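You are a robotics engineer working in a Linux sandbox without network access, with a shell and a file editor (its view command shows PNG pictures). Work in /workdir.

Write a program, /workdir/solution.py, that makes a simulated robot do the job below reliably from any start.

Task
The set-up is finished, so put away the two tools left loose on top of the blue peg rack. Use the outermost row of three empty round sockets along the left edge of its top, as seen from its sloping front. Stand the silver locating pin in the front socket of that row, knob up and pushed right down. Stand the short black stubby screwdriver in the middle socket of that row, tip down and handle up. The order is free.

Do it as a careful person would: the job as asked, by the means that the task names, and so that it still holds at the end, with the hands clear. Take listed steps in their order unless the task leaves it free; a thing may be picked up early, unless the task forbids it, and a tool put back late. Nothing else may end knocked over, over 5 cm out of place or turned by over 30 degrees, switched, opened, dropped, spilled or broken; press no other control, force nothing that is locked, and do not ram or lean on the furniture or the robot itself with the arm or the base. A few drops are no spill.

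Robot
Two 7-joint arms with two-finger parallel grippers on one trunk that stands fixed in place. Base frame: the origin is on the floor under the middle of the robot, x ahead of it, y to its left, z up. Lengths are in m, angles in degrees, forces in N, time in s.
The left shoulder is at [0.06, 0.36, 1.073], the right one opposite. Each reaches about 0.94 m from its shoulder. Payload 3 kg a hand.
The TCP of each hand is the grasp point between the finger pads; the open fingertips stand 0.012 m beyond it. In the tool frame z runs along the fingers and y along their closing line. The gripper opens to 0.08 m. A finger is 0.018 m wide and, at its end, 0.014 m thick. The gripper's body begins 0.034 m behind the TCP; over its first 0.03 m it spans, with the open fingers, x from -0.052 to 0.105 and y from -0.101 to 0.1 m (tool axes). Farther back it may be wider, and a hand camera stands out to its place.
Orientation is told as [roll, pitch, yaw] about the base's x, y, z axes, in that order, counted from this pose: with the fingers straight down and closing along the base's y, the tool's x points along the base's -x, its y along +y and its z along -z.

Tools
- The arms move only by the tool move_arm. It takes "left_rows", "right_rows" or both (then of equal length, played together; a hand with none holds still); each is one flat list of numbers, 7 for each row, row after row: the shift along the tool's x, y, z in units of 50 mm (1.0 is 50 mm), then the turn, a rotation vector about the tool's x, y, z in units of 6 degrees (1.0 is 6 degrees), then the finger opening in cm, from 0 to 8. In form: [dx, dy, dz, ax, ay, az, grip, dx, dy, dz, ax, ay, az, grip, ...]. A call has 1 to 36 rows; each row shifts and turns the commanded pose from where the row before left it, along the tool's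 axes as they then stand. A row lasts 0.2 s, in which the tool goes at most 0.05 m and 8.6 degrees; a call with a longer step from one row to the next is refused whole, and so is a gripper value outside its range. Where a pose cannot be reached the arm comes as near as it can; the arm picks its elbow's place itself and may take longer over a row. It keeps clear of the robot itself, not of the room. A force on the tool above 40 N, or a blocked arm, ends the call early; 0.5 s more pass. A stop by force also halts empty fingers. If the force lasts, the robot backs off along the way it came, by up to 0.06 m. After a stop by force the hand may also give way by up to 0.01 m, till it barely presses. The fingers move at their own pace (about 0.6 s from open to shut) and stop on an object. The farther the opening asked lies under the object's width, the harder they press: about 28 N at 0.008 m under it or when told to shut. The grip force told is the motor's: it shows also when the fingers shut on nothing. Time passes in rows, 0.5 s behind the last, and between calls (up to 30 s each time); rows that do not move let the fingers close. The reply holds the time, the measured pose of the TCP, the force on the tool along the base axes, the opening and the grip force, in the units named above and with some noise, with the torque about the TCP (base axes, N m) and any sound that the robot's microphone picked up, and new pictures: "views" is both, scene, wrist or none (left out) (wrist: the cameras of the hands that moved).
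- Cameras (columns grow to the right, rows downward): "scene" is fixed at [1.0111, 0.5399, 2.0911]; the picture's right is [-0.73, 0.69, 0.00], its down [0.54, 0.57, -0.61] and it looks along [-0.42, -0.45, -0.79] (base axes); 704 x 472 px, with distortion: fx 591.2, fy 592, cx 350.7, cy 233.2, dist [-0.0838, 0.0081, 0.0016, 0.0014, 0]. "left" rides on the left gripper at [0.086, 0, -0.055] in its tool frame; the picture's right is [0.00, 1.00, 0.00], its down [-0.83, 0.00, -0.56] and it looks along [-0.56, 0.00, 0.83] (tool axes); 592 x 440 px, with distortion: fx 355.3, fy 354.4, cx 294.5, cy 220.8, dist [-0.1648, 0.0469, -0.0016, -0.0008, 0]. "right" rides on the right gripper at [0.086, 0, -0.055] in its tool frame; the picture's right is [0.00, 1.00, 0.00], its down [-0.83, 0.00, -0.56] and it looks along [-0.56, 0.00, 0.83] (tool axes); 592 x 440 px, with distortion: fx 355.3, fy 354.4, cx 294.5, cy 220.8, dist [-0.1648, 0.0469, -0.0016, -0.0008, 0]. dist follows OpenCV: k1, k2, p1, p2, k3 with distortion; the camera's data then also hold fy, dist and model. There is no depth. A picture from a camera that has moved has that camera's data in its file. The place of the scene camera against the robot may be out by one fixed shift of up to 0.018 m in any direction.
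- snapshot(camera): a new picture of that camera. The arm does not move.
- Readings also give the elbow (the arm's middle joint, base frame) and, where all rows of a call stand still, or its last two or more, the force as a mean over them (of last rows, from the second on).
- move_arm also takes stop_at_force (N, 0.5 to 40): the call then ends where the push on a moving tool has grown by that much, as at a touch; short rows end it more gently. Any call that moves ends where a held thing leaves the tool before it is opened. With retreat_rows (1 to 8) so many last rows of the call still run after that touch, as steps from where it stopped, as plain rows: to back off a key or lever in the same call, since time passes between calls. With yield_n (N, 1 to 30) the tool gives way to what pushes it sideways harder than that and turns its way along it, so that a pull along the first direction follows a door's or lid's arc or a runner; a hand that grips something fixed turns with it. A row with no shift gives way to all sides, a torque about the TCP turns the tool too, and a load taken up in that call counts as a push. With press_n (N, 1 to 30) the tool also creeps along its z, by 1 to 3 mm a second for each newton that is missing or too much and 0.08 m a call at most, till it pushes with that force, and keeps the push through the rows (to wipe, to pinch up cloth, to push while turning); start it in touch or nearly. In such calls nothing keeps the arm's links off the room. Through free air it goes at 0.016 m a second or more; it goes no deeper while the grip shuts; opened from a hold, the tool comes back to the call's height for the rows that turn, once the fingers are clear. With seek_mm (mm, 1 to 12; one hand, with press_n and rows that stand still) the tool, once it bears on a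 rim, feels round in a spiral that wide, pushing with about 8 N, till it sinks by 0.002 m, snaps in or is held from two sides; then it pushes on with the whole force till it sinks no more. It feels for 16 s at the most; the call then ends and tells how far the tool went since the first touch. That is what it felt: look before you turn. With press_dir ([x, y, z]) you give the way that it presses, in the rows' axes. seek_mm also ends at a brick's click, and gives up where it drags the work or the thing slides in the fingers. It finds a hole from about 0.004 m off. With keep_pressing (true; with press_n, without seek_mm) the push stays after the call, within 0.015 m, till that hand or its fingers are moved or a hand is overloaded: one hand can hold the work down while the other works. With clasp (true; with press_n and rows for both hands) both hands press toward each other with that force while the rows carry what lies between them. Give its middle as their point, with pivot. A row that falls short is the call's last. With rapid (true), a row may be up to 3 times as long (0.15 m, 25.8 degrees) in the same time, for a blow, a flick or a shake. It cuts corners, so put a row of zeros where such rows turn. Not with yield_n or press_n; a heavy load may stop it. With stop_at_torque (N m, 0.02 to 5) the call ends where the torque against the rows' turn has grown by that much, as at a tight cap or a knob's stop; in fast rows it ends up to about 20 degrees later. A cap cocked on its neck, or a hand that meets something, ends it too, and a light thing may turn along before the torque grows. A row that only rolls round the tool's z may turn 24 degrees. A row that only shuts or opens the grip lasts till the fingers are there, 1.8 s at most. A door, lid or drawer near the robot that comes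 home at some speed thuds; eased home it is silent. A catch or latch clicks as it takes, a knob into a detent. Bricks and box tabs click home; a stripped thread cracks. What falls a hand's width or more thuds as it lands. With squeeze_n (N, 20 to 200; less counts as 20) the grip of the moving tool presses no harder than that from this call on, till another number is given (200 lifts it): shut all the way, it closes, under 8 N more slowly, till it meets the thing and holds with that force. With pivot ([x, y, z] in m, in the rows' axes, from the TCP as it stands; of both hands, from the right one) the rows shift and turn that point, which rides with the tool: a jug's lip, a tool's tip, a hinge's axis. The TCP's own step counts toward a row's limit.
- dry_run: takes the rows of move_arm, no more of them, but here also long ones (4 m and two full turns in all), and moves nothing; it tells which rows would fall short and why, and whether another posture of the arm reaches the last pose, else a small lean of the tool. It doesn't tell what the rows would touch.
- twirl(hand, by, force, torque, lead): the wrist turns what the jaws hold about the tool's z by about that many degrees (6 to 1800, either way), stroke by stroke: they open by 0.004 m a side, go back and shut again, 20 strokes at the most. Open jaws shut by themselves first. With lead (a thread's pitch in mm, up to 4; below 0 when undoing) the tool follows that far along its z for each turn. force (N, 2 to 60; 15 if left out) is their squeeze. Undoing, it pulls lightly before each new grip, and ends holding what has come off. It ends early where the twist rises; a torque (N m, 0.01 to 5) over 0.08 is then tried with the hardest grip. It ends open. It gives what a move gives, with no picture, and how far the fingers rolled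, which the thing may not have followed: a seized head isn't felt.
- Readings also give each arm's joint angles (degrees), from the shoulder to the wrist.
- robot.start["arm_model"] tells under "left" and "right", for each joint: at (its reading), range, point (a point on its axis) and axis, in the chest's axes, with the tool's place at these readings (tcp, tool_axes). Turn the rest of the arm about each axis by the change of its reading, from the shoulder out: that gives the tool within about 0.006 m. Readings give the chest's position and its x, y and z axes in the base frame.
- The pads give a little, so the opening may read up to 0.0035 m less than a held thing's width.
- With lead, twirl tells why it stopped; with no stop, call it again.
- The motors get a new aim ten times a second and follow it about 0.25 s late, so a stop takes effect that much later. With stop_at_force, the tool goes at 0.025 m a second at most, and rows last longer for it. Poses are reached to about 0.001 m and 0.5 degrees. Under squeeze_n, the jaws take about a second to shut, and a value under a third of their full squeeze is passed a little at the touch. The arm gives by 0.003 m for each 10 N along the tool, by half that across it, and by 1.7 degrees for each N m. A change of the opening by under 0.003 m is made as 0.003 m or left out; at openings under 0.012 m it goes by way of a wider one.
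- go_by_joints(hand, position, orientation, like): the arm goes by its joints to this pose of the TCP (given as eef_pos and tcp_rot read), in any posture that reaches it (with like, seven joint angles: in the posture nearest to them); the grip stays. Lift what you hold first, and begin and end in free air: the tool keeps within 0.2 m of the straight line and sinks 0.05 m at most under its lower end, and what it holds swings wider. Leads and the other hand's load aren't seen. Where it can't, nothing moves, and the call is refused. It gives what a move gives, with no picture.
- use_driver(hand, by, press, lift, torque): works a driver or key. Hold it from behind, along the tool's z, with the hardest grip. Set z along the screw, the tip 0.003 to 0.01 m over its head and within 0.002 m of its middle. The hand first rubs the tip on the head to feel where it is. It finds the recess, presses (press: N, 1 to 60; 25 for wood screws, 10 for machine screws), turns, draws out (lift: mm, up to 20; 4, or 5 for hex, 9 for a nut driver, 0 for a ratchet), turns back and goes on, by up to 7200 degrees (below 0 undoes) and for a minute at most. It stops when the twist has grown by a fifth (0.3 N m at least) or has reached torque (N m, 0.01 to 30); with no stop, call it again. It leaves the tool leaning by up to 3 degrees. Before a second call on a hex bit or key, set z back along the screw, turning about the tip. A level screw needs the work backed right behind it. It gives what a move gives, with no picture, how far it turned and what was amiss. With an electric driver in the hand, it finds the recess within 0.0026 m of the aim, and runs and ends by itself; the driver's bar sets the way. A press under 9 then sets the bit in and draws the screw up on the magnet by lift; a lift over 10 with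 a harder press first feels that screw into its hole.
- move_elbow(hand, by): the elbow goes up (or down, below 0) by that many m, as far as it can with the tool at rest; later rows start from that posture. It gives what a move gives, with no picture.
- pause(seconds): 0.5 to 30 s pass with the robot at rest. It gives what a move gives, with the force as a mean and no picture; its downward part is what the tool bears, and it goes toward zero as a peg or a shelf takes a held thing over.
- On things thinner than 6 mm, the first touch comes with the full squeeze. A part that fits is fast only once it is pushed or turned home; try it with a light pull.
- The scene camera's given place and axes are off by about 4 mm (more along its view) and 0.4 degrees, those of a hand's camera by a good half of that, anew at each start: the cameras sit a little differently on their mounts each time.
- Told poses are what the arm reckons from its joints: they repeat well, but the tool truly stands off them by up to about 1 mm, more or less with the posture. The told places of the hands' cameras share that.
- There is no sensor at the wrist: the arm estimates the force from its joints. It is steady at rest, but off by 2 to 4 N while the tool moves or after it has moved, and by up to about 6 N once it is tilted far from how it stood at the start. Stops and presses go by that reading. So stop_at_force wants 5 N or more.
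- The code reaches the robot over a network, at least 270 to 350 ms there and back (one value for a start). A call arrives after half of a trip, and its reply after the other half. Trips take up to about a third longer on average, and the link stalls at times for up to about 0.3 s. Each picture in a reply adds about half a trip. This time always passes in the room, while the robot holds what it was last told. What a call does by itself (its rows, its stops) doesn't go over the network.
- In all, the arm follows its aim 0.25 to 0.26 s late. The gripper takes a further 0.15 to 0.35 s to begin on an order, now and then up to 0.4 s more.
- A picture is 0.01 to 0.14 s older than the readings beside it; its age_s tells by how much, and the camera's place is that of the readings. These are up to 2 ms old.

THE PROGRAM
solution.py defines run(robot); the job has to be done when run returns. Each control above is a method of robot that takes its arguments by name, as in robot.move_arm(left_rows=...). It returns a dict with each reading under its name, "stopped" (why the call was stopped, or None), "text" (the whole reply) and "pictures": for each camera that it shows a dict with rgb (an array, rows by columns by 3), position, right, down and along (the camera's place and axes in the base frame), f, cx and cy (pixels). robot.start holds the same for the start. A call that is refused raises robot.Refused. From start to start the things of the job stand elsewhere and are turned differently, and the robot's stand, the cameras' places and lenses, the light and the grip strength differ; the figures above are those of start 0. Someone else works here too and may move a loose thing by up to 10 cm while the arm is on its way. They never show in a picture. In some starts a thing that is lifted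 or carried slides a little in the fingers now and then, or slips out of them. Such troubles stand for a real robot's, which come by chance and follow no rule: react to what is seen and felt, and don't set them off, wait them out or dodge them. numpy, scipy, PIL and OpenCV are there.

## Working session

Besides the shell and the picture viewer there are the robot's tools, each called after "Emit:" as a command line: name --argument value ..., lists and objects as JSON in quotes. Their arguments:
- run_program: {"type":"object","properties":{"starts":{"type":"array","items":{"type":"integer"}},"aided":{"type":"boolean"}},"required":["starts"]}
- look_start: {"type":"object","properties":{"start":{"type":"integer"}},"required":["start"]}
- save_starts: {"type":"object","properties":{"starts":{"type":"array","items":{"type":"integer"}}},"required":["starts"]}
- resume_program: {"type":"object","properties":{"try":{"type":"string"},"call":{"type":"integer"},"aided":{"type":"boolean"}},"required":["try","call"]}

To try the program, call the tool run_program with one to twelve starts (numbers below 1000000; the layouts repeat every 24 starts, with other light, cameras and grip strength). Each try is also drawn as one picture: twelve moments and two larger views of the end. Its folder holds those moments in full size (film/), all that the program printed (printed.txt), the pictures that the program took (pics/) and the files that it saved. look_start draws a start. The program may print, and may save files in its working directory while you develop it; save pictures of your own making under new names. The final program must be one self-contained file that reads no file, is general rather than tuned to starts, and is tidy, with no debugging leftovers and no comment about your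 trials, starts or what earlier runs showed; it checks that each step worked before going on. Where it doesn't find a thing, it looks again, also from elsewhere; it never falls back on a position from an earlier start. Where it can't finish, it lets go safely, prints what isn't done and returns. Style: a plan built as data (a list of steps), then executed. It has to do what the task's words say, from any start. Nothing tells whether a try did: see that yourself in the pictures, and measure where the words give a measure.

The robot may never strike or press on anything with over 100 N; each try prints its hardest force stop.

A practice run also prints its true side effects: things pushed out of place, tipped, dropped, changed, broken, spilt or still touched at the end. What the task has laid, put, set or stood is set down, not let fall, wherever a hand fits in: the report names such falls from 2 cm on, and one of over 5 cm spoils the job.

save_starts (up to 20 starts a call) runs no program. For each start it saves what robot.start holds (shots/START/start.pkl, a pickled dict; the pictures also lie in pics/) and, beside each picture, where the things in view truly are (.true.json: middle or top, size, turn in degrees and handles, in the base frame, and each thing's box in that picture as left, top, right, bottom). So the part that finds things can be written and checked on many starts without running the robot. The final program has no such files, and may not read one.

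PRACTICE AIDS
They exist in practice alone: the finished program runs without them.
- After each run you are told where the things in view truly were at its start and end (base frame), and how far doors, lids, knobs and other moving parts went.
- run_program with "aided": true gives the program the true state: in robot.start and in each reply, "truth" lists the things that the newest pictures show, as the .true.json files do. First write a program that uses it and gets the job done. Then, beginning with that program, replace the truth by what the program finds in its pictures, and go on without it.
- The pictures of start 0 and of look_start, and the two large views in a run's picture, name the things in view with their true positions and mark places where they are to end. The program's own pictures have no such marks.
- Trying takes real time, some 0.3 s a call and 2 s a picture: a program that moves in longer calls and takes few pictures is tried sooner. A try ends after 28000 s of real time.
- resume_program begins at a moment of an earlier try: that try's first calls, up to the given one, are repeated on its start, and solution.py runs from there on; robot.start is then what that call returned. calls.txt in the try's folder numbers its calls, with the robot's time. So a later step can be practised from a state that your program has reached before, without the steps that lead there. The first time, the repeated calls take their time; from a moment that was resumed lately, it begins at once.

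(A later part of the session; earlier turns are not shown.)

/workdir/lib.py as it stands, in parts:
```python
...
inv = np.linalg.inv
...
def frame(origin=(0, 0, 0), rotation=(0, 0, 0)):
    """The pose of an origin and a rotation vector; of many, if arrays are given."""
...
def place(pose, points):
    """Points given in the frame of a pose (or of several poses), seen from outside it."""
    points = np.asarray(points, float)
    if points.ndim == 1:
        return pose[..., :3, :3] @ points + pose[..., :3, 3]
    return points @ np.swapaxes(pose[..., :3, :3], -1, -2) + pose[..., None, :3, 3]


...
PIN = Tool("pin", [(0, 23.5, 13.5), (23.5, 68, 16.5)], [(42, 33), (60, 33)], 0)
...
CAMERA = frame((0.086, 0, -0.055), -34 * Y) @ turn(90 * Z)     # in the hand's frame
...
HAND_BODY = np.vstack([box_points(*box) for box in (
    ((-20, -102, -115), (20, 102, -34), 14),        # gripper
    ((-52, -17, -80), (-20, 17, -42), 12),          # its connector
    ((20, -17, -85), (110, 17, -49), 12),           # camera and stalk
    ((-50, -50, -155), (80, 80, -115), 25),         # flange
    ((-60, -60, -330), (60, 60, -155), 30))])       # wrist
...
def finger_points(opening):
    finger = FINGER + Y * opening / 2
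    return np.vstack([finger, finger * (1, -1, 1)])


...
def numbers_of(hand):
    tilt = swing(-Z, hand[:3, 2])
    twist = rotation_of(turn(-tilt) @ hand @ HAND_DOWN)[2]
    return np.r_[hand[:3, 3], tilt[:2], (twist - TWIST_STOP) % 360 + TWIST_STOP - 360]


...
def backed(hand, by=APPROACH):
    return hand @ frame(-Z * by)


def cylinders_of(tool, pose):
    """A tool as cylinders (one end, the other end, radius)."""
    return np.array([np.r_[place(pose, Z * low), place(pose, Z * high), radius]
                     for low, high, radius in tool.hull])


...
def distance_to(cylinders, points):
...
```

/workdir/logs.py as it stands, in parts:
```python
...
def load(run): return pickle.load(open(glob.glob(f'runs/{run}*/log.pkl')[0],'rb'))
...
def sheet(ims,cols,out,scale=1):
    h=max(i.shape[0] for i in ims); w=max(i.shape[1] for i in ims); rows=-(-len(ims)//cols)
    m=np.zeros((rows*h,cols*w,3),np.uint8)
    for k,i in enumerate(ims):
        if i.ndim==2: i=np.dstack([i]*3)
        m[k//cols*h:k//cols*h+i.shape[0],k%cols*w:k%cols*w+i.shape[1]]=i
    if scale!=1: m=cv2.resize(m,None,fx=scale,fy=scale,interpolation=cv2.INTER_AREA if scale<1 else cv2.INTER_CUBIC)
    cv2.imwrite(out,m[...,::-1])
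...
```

```bash
cd /workdir; python3 - <<'EOF'
from logs import *
import cv2, glob, os
def sh(run,sl,out,cols,scale):
    ims=[]
    P=sorted(glob.glob(f'runs/{run}/pics/*_left.png'))
    print(len(P),[os.path.basename(p)[:3] for p in P])
    for p in P[sl]:
        im=cv2.imread(p)[:,:,::-1].copy(); cv2.putText(im,os.path.basename(p)[:3],(10,45),0,1.6,(255,0,0),3); ims.append(im)
    sheet(ims,cols,out,scale)
sh('048_start149',slice(2,44),'m.png',7,0.38)
sh('048_start154',slice(2,14),'z.png',6,0.4)
EOF
```

```text
45 ['000', '002', '006', '010', '015', '023', '027', '169', '172', '177', '183', '187', '195', '204', '209', '221', '225', '237', '241', '255', '258', '263', '274', '279', '293', '296', '300', '312', '316', '330', '333', '339', '345', '354', '358', '362', '377', '385', '388', '394', '400', '403', '405', '436', '439']
18 ['000', '002', '006', '010', '015', '023', '028', '044', '049', '057', '061', '072', '077', '084', '088', '090', '123', '126']
```

View /workdir/m.png

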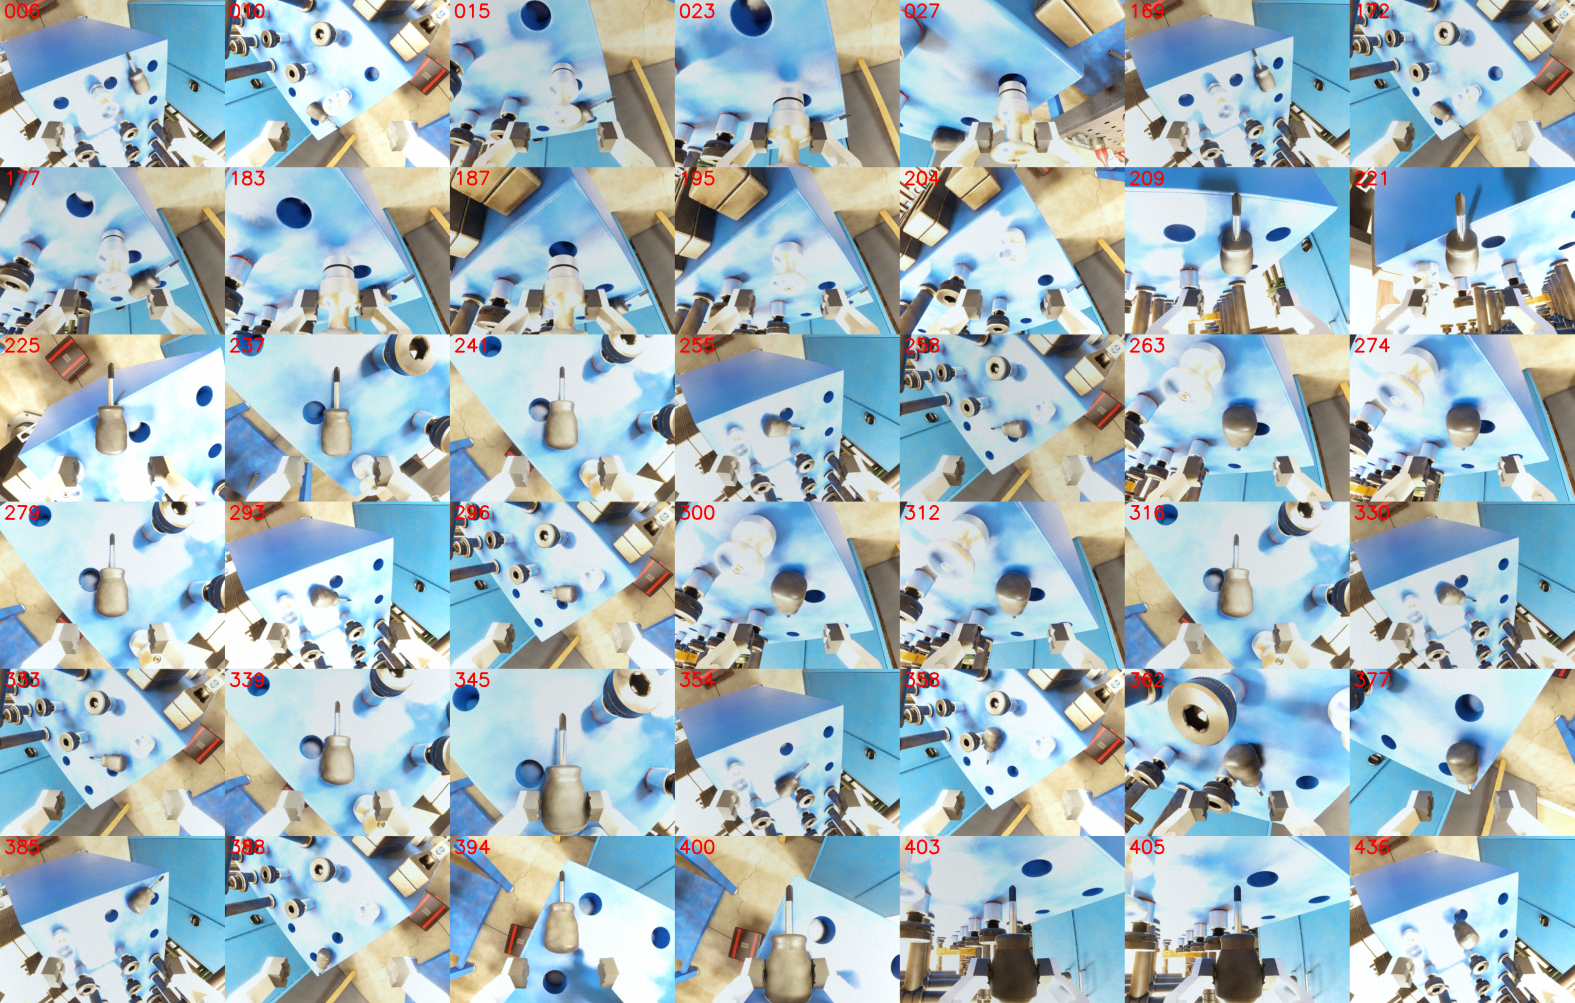

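View /workdir/z.png

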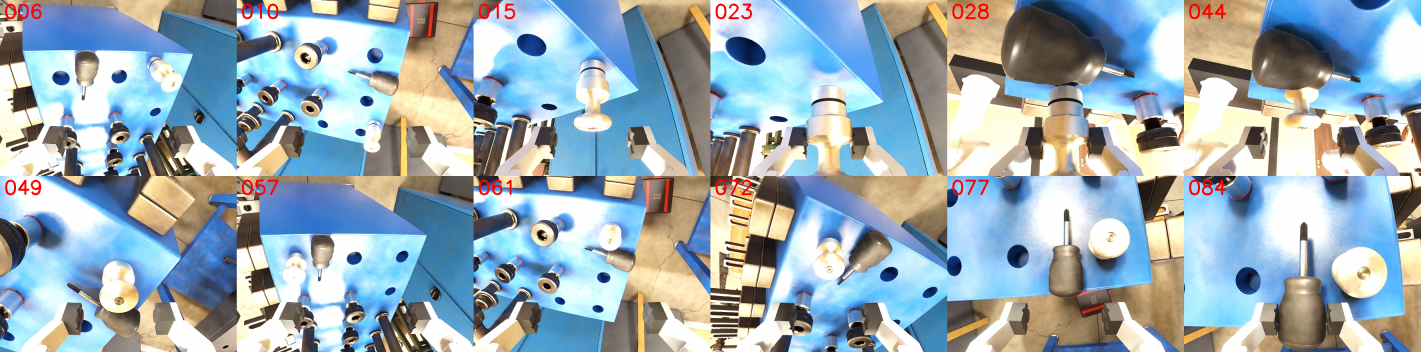

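```bash
cd /workdir && cat > /tmp/q.py <<'EOF'
import sys; sys.path.insert(0,'/workdir')
import json; from lib import *
np.set_printoptions(precision=1,suppress=True)
pin=cylinders_of(PIN,frame((0.701,0.1,1.05-0.0235)))
for n,back in (('241',.05),('279',.05),('316',.05),('339',.05),('345',0),('394',.05)):
    j=json.load(open(f'/workdir/runs/048_start149/pics/{n}_left.json'))
    cam=frame(j['position']); cam[:3,:3]=np.array([j['right'],j['down'],j['along']]).T
    hand=backed(cam@inv(CAMERA),-back)
    if not back: hand=frame(-Z*.015)@hand
    print(n,numbers_of(hand)*(1000,1000,1000,1,1,1),'knob top in hand',place(inv(hand),np.array([.701,.1,1.0945]))*1000,
      [round(distance_to(pin,place(hand,finger_points(o)))*1000,1) for o in (.056,.048,.041,.035)],'body',round(distance_to(pin,place(hand,HAND_BODY))*1000,1))
EOF
python3 /tmp/q.py; grep -n "snapshot" runs/048_start149/calls.txt | sed -n 17,21p
```

```text
241 [ 767.6   97.6 1073.7  -27.3  -22.8 -216.6] knob top in hand [-35.1  42.6 -42.8] [np.float64(10.5), np.float64(10.7), np.float64(10.5), np.float64(10.6)] body 2.6
279 [ 770.4   95.4 1073.4  -26.5  -22.7 -216.7] knob top in hand [-38.1  42.4 -45.2] [np.float64(13.6), np.float64(13.8), np.float64(13.6), np.float64(13.7)] body 5.6
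316 [ 770.3   94.4 1073.6  -26.5  -23.5 -214.9] knob top in hand [-39.2  40.1 -46.2] [np.float64(14.9), np.float64(14.9), np.float64(14.9), np.float64(14.8)] body 5.8
339 [ 766.9   93.  1073.   -27.6  -21.7 -219.2] knob top in hand [-35.2  40.8 -44.2] [np.float64(10.7), np.float64(10.7), np.float64(10.7), np.float64(10.6)] body 3.0
345 [ 767.    93.  1073.1  -27.   -21.6 -218.7] knob top in hand [-35.9  40.3 -44.1] [np.float64(11.3), np.float64(11.3), np.float64(11.3), np.float64(11.2)] body 3.4
394 [ 855.1  116.1 1068.2   16.7  -37.2 -155. ] knob top in hand [ -93.4  -49.8 -116.1] [np.float64(99.6), np.float64(99.6), np.float64(99.6), np.float64(99.6)] body 32.4
186:186 429.1 s snapshot
197:197 453.9 s snapshot
201:201 457.5 s snapshot
214:214 480.0 s snapshot
217:217 487.2 s snapshot
```

```bash
cd /workdir && cmp solution.py final_v3.py && echo same && wc -l solution.py && ls -d */ | head -50 && find . -maxdepth 2 -name '048*' | head -30
```

```text
same
1316 solution.py
pics/
runs/
shots/
src/
src_ctx5/
start0/
./runs/048_start158
./runs/048_start163
./runs/048_start144
./runs/048_start153
./runs/048_start149
./runs/048_start154
./runs/048_start152
./runs/048_start147
./runs/048_start148
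./runs/048_start155
./runs/048_start150
./runs/048_start151
```

```bash
cd /workdir && grep -n -i -E "open\(|np\.load|pickle|imread|imwrite|truth|start [0-9]|trial|debug|TODO|earlier run" solution.py | head; sed -n 1,60p solution.py
```

```text
"""Put the locating pin and the stubby screwdriver away in the blue peg rack.

The hand's camera finds the rack and the tools by their edges, also in the
fingers; touch tells the heights. PLAN, at the end of the file, lists the steps,
each with its check. After a setback the hand is freed and the robot looks anew.

Poses are 4 x 4 matrices in the base frame; lengths are in metres and angles in
degrees. The rack's frame lies on its top, in the middle of the front socket,
with x along the row of sockets and y toward the left edge. A tool's frame lies
at the end that goes into the socket, with z along the tool.
"""
from collections import namedtuple
from contextlib import suppress
from itertools import islice, product

import cv2
import numpy as np
from scipy.linalg import block_diag
from scipy.ndimage import map_coordinates
from scipy.spatial.transform import Rotation

MM = 0.001
X, Y, Z = np.eye(3)
inv = np.linalg.inv
norm = np.linalg.norm


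class Setback(Exception):
    """A step has not worked; it may be tried again after a new look."""


# ---------------------------------------------------------------- geometry

def frame(origin=(0, 0, 0), rotation=(0, 0, 0)):
    """The pose of an origin and a rotation vector; of many, if arrays are given."""
    origin, rotation = np.broadcast_arrays(np.asarray(origin, float), rotation)
    pose = np.zeros(origin.shape[:-1] + (4, 4))
    axes = Rotation.from_rotvec(np.radians(rotation).reshape(-1, 3)).as_matrix()
    pose[..., :3, :3] = axes.reshape(origin.shape + (3,))
    pose[..., :3, 3] = origin
    pose[..., 3, 3] = 1
    return pose


def turn(rotation):
    return frame(rotation=rotation)


def place(pose, points):
    """Points given in the frame of a pose (or of several poses), seen from outside it."""
    points = np.asarray(points, float)
    if points.ndim == 1:
        return pose[..., :3, :3] @ points + pose[..., :3, 3]
    return points @ np.swapaxes(pose[..., :3, :3], -1, -2) + pose[..., None, :3, 3]


def rotation_of(pose):
    return Rotation.from_matrix(pose[:3, :3]).as_rotvec(degrees=True)
```

```bash
cd /workdir && ls runs/048_start149 runs/048_start149/film; for d in runs/048_start*; do echo "== $d"; cat $d/printed.txt; done
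```

```text
runs/048_start149:
calls.txt
film
film.png
pics
printed.txt
solution.py

runs/048_start149/film:
00_0s.png
01_36s.png
02_65s.png
03_104s.png
04_147s.png
05_212s.png
06_267s.png
07_379s.png
08_524s.png
09_686s.png
10_768s.png
11_852s.png
== runs/048_start144
Not yet the screwdriver stood in the middle socket: stopped in row 3 (left hand): the held thing left the tool; the commanded pose is now the measured one
Not yet the screwdriver stood in the middle socket: stopped in row 5 (left hand): the held thing left the tool; the commanded pose is now the measured one
Done: the pin and the screwdriver stand in their sockets.
== runs/048_start147
Done: the pin and the screwdriver stand in their sockets.
== runs/048_start148
Done: the pin and the screwdriver stand in their sockets.
== runs/048_start149
Not yet the pin stood in the front socket: the pin has not found the socket
Not yet the screwdriver stood in the middle socket: stopped in row 1 (left hand): the held thing left the tool; the commanded pose is now the measured one
Not yet the screwdriver stood in the middle socket: stopped in row 1 (left hand): the held thing left the tool; the commanded pose is now the measured one
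Not yet the screwdriver stood in the middle socket: stopped in row 1 (left hand): the held thing left the tool; the commanded pose is now the measured one
Not yet the screwdriver stood in the middle socket: stopped in row 9 (left hand): the held thing left the tool; the commanded pose is now the measured one
Done: the pin and the screwdriver stand in their sockets.
== runs/048_start150
Done: the pin and the screwdriver stand in their sockets.
== runs/048_start151
Not yet the screwdriver stood in the middle socket: the screwdriver is no longer where it was
Done: the pin and the screwdriver stand in their sockets.
== runs/048_start152
Done: the pin and the screwdriver stand in their sockets.
== runs/048_start153
Done: the pin and the screwdriver stand in their sockets.
== runs/048_start154
Not yet the pin stood in the front socket: the check has failed
Not yet the pin stood in the front socket: the pin is no longer where it was
Done: the pin and the screwdriver stand in their sockets.
== runs/048_start155
Done: the pin and the screwdriver stand in their sockets.
== runs/048_start158
Done: the pin and the screwdriver stand in their sockets.
== runs/048_start163
Done: the pin and the screwdriver stand in their sockets.
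```

View /workdir/runs/048_start149/film.png

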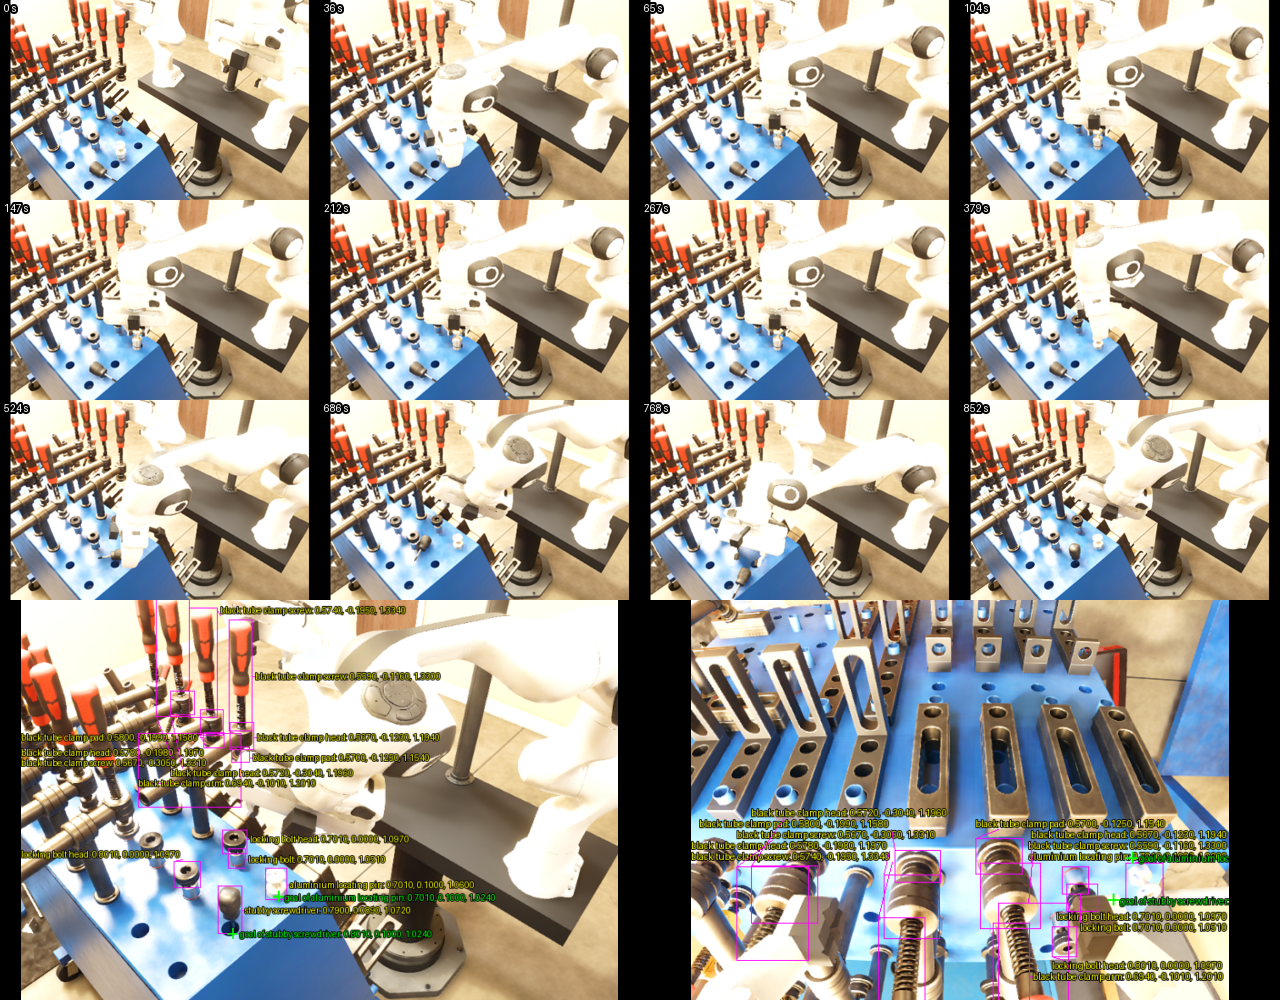

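```bash
cd /workdir && for d in runs/048_start*; do cmp $d/solution.py solution.py && echo "$d same"; done
```

```text
runs/048_start144 same
runs/048_start147 same
runs/048_start148 same
runs/048_start149 same
runs/048_start150 same
runs/048_start151 same
runs/048_start152 same
runs/048_start153 same
runs/048_start154 same
runs/048_start155 same
runs/048_start158 same
runs/048_start163 same
```

```bash
cd /workdir; ls runs/048_start149/pics | tail -12; python3 -c "
from PIL import Image
im=Image.open('runs/048_start149/film/11_852s.png'); print(im.size)
w,h=im.size
im.crop((int(w*.15),int(h*.55),int(w*.55),int(h*.95))).resize((1126,755),Image.LANCZOS).save('/tmp/end149.png')"
```

```text
394_left.json
394_left.png
400_left.json
400_left.png
403_left.json
403_left.png
405_left.json
405_left.png
436_left.json
436_left.png
439_left.json
439_left.png
(640, 400)
```

View /tmp/end149.png

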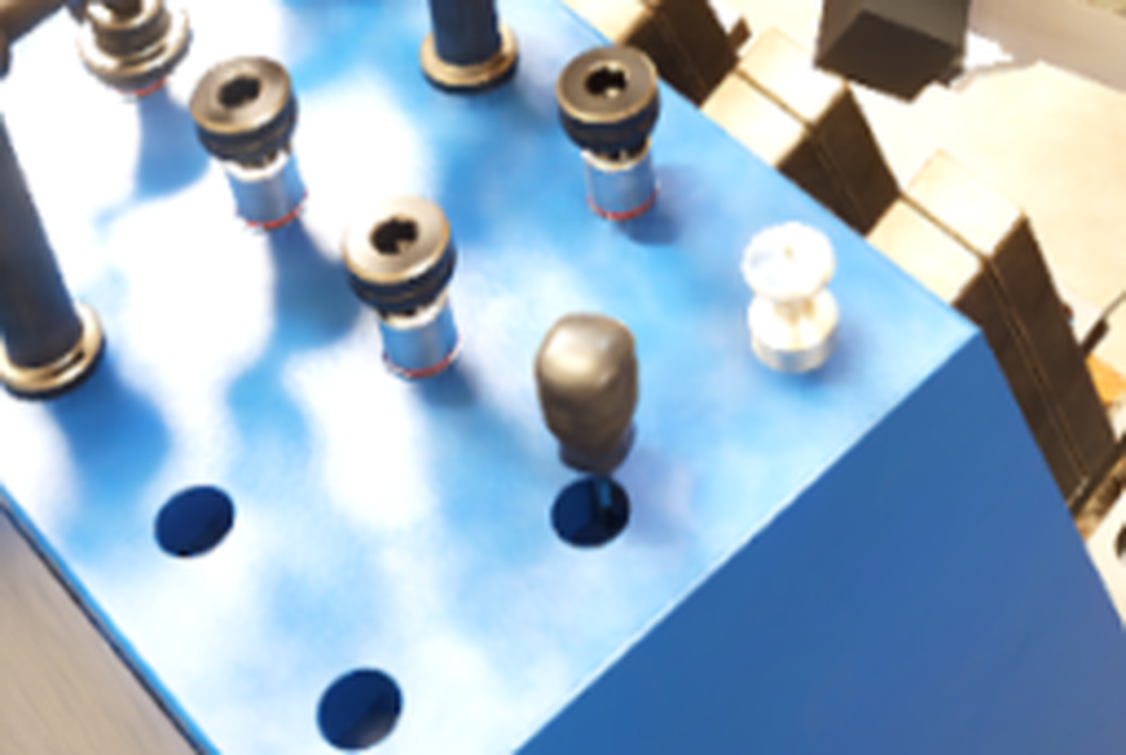

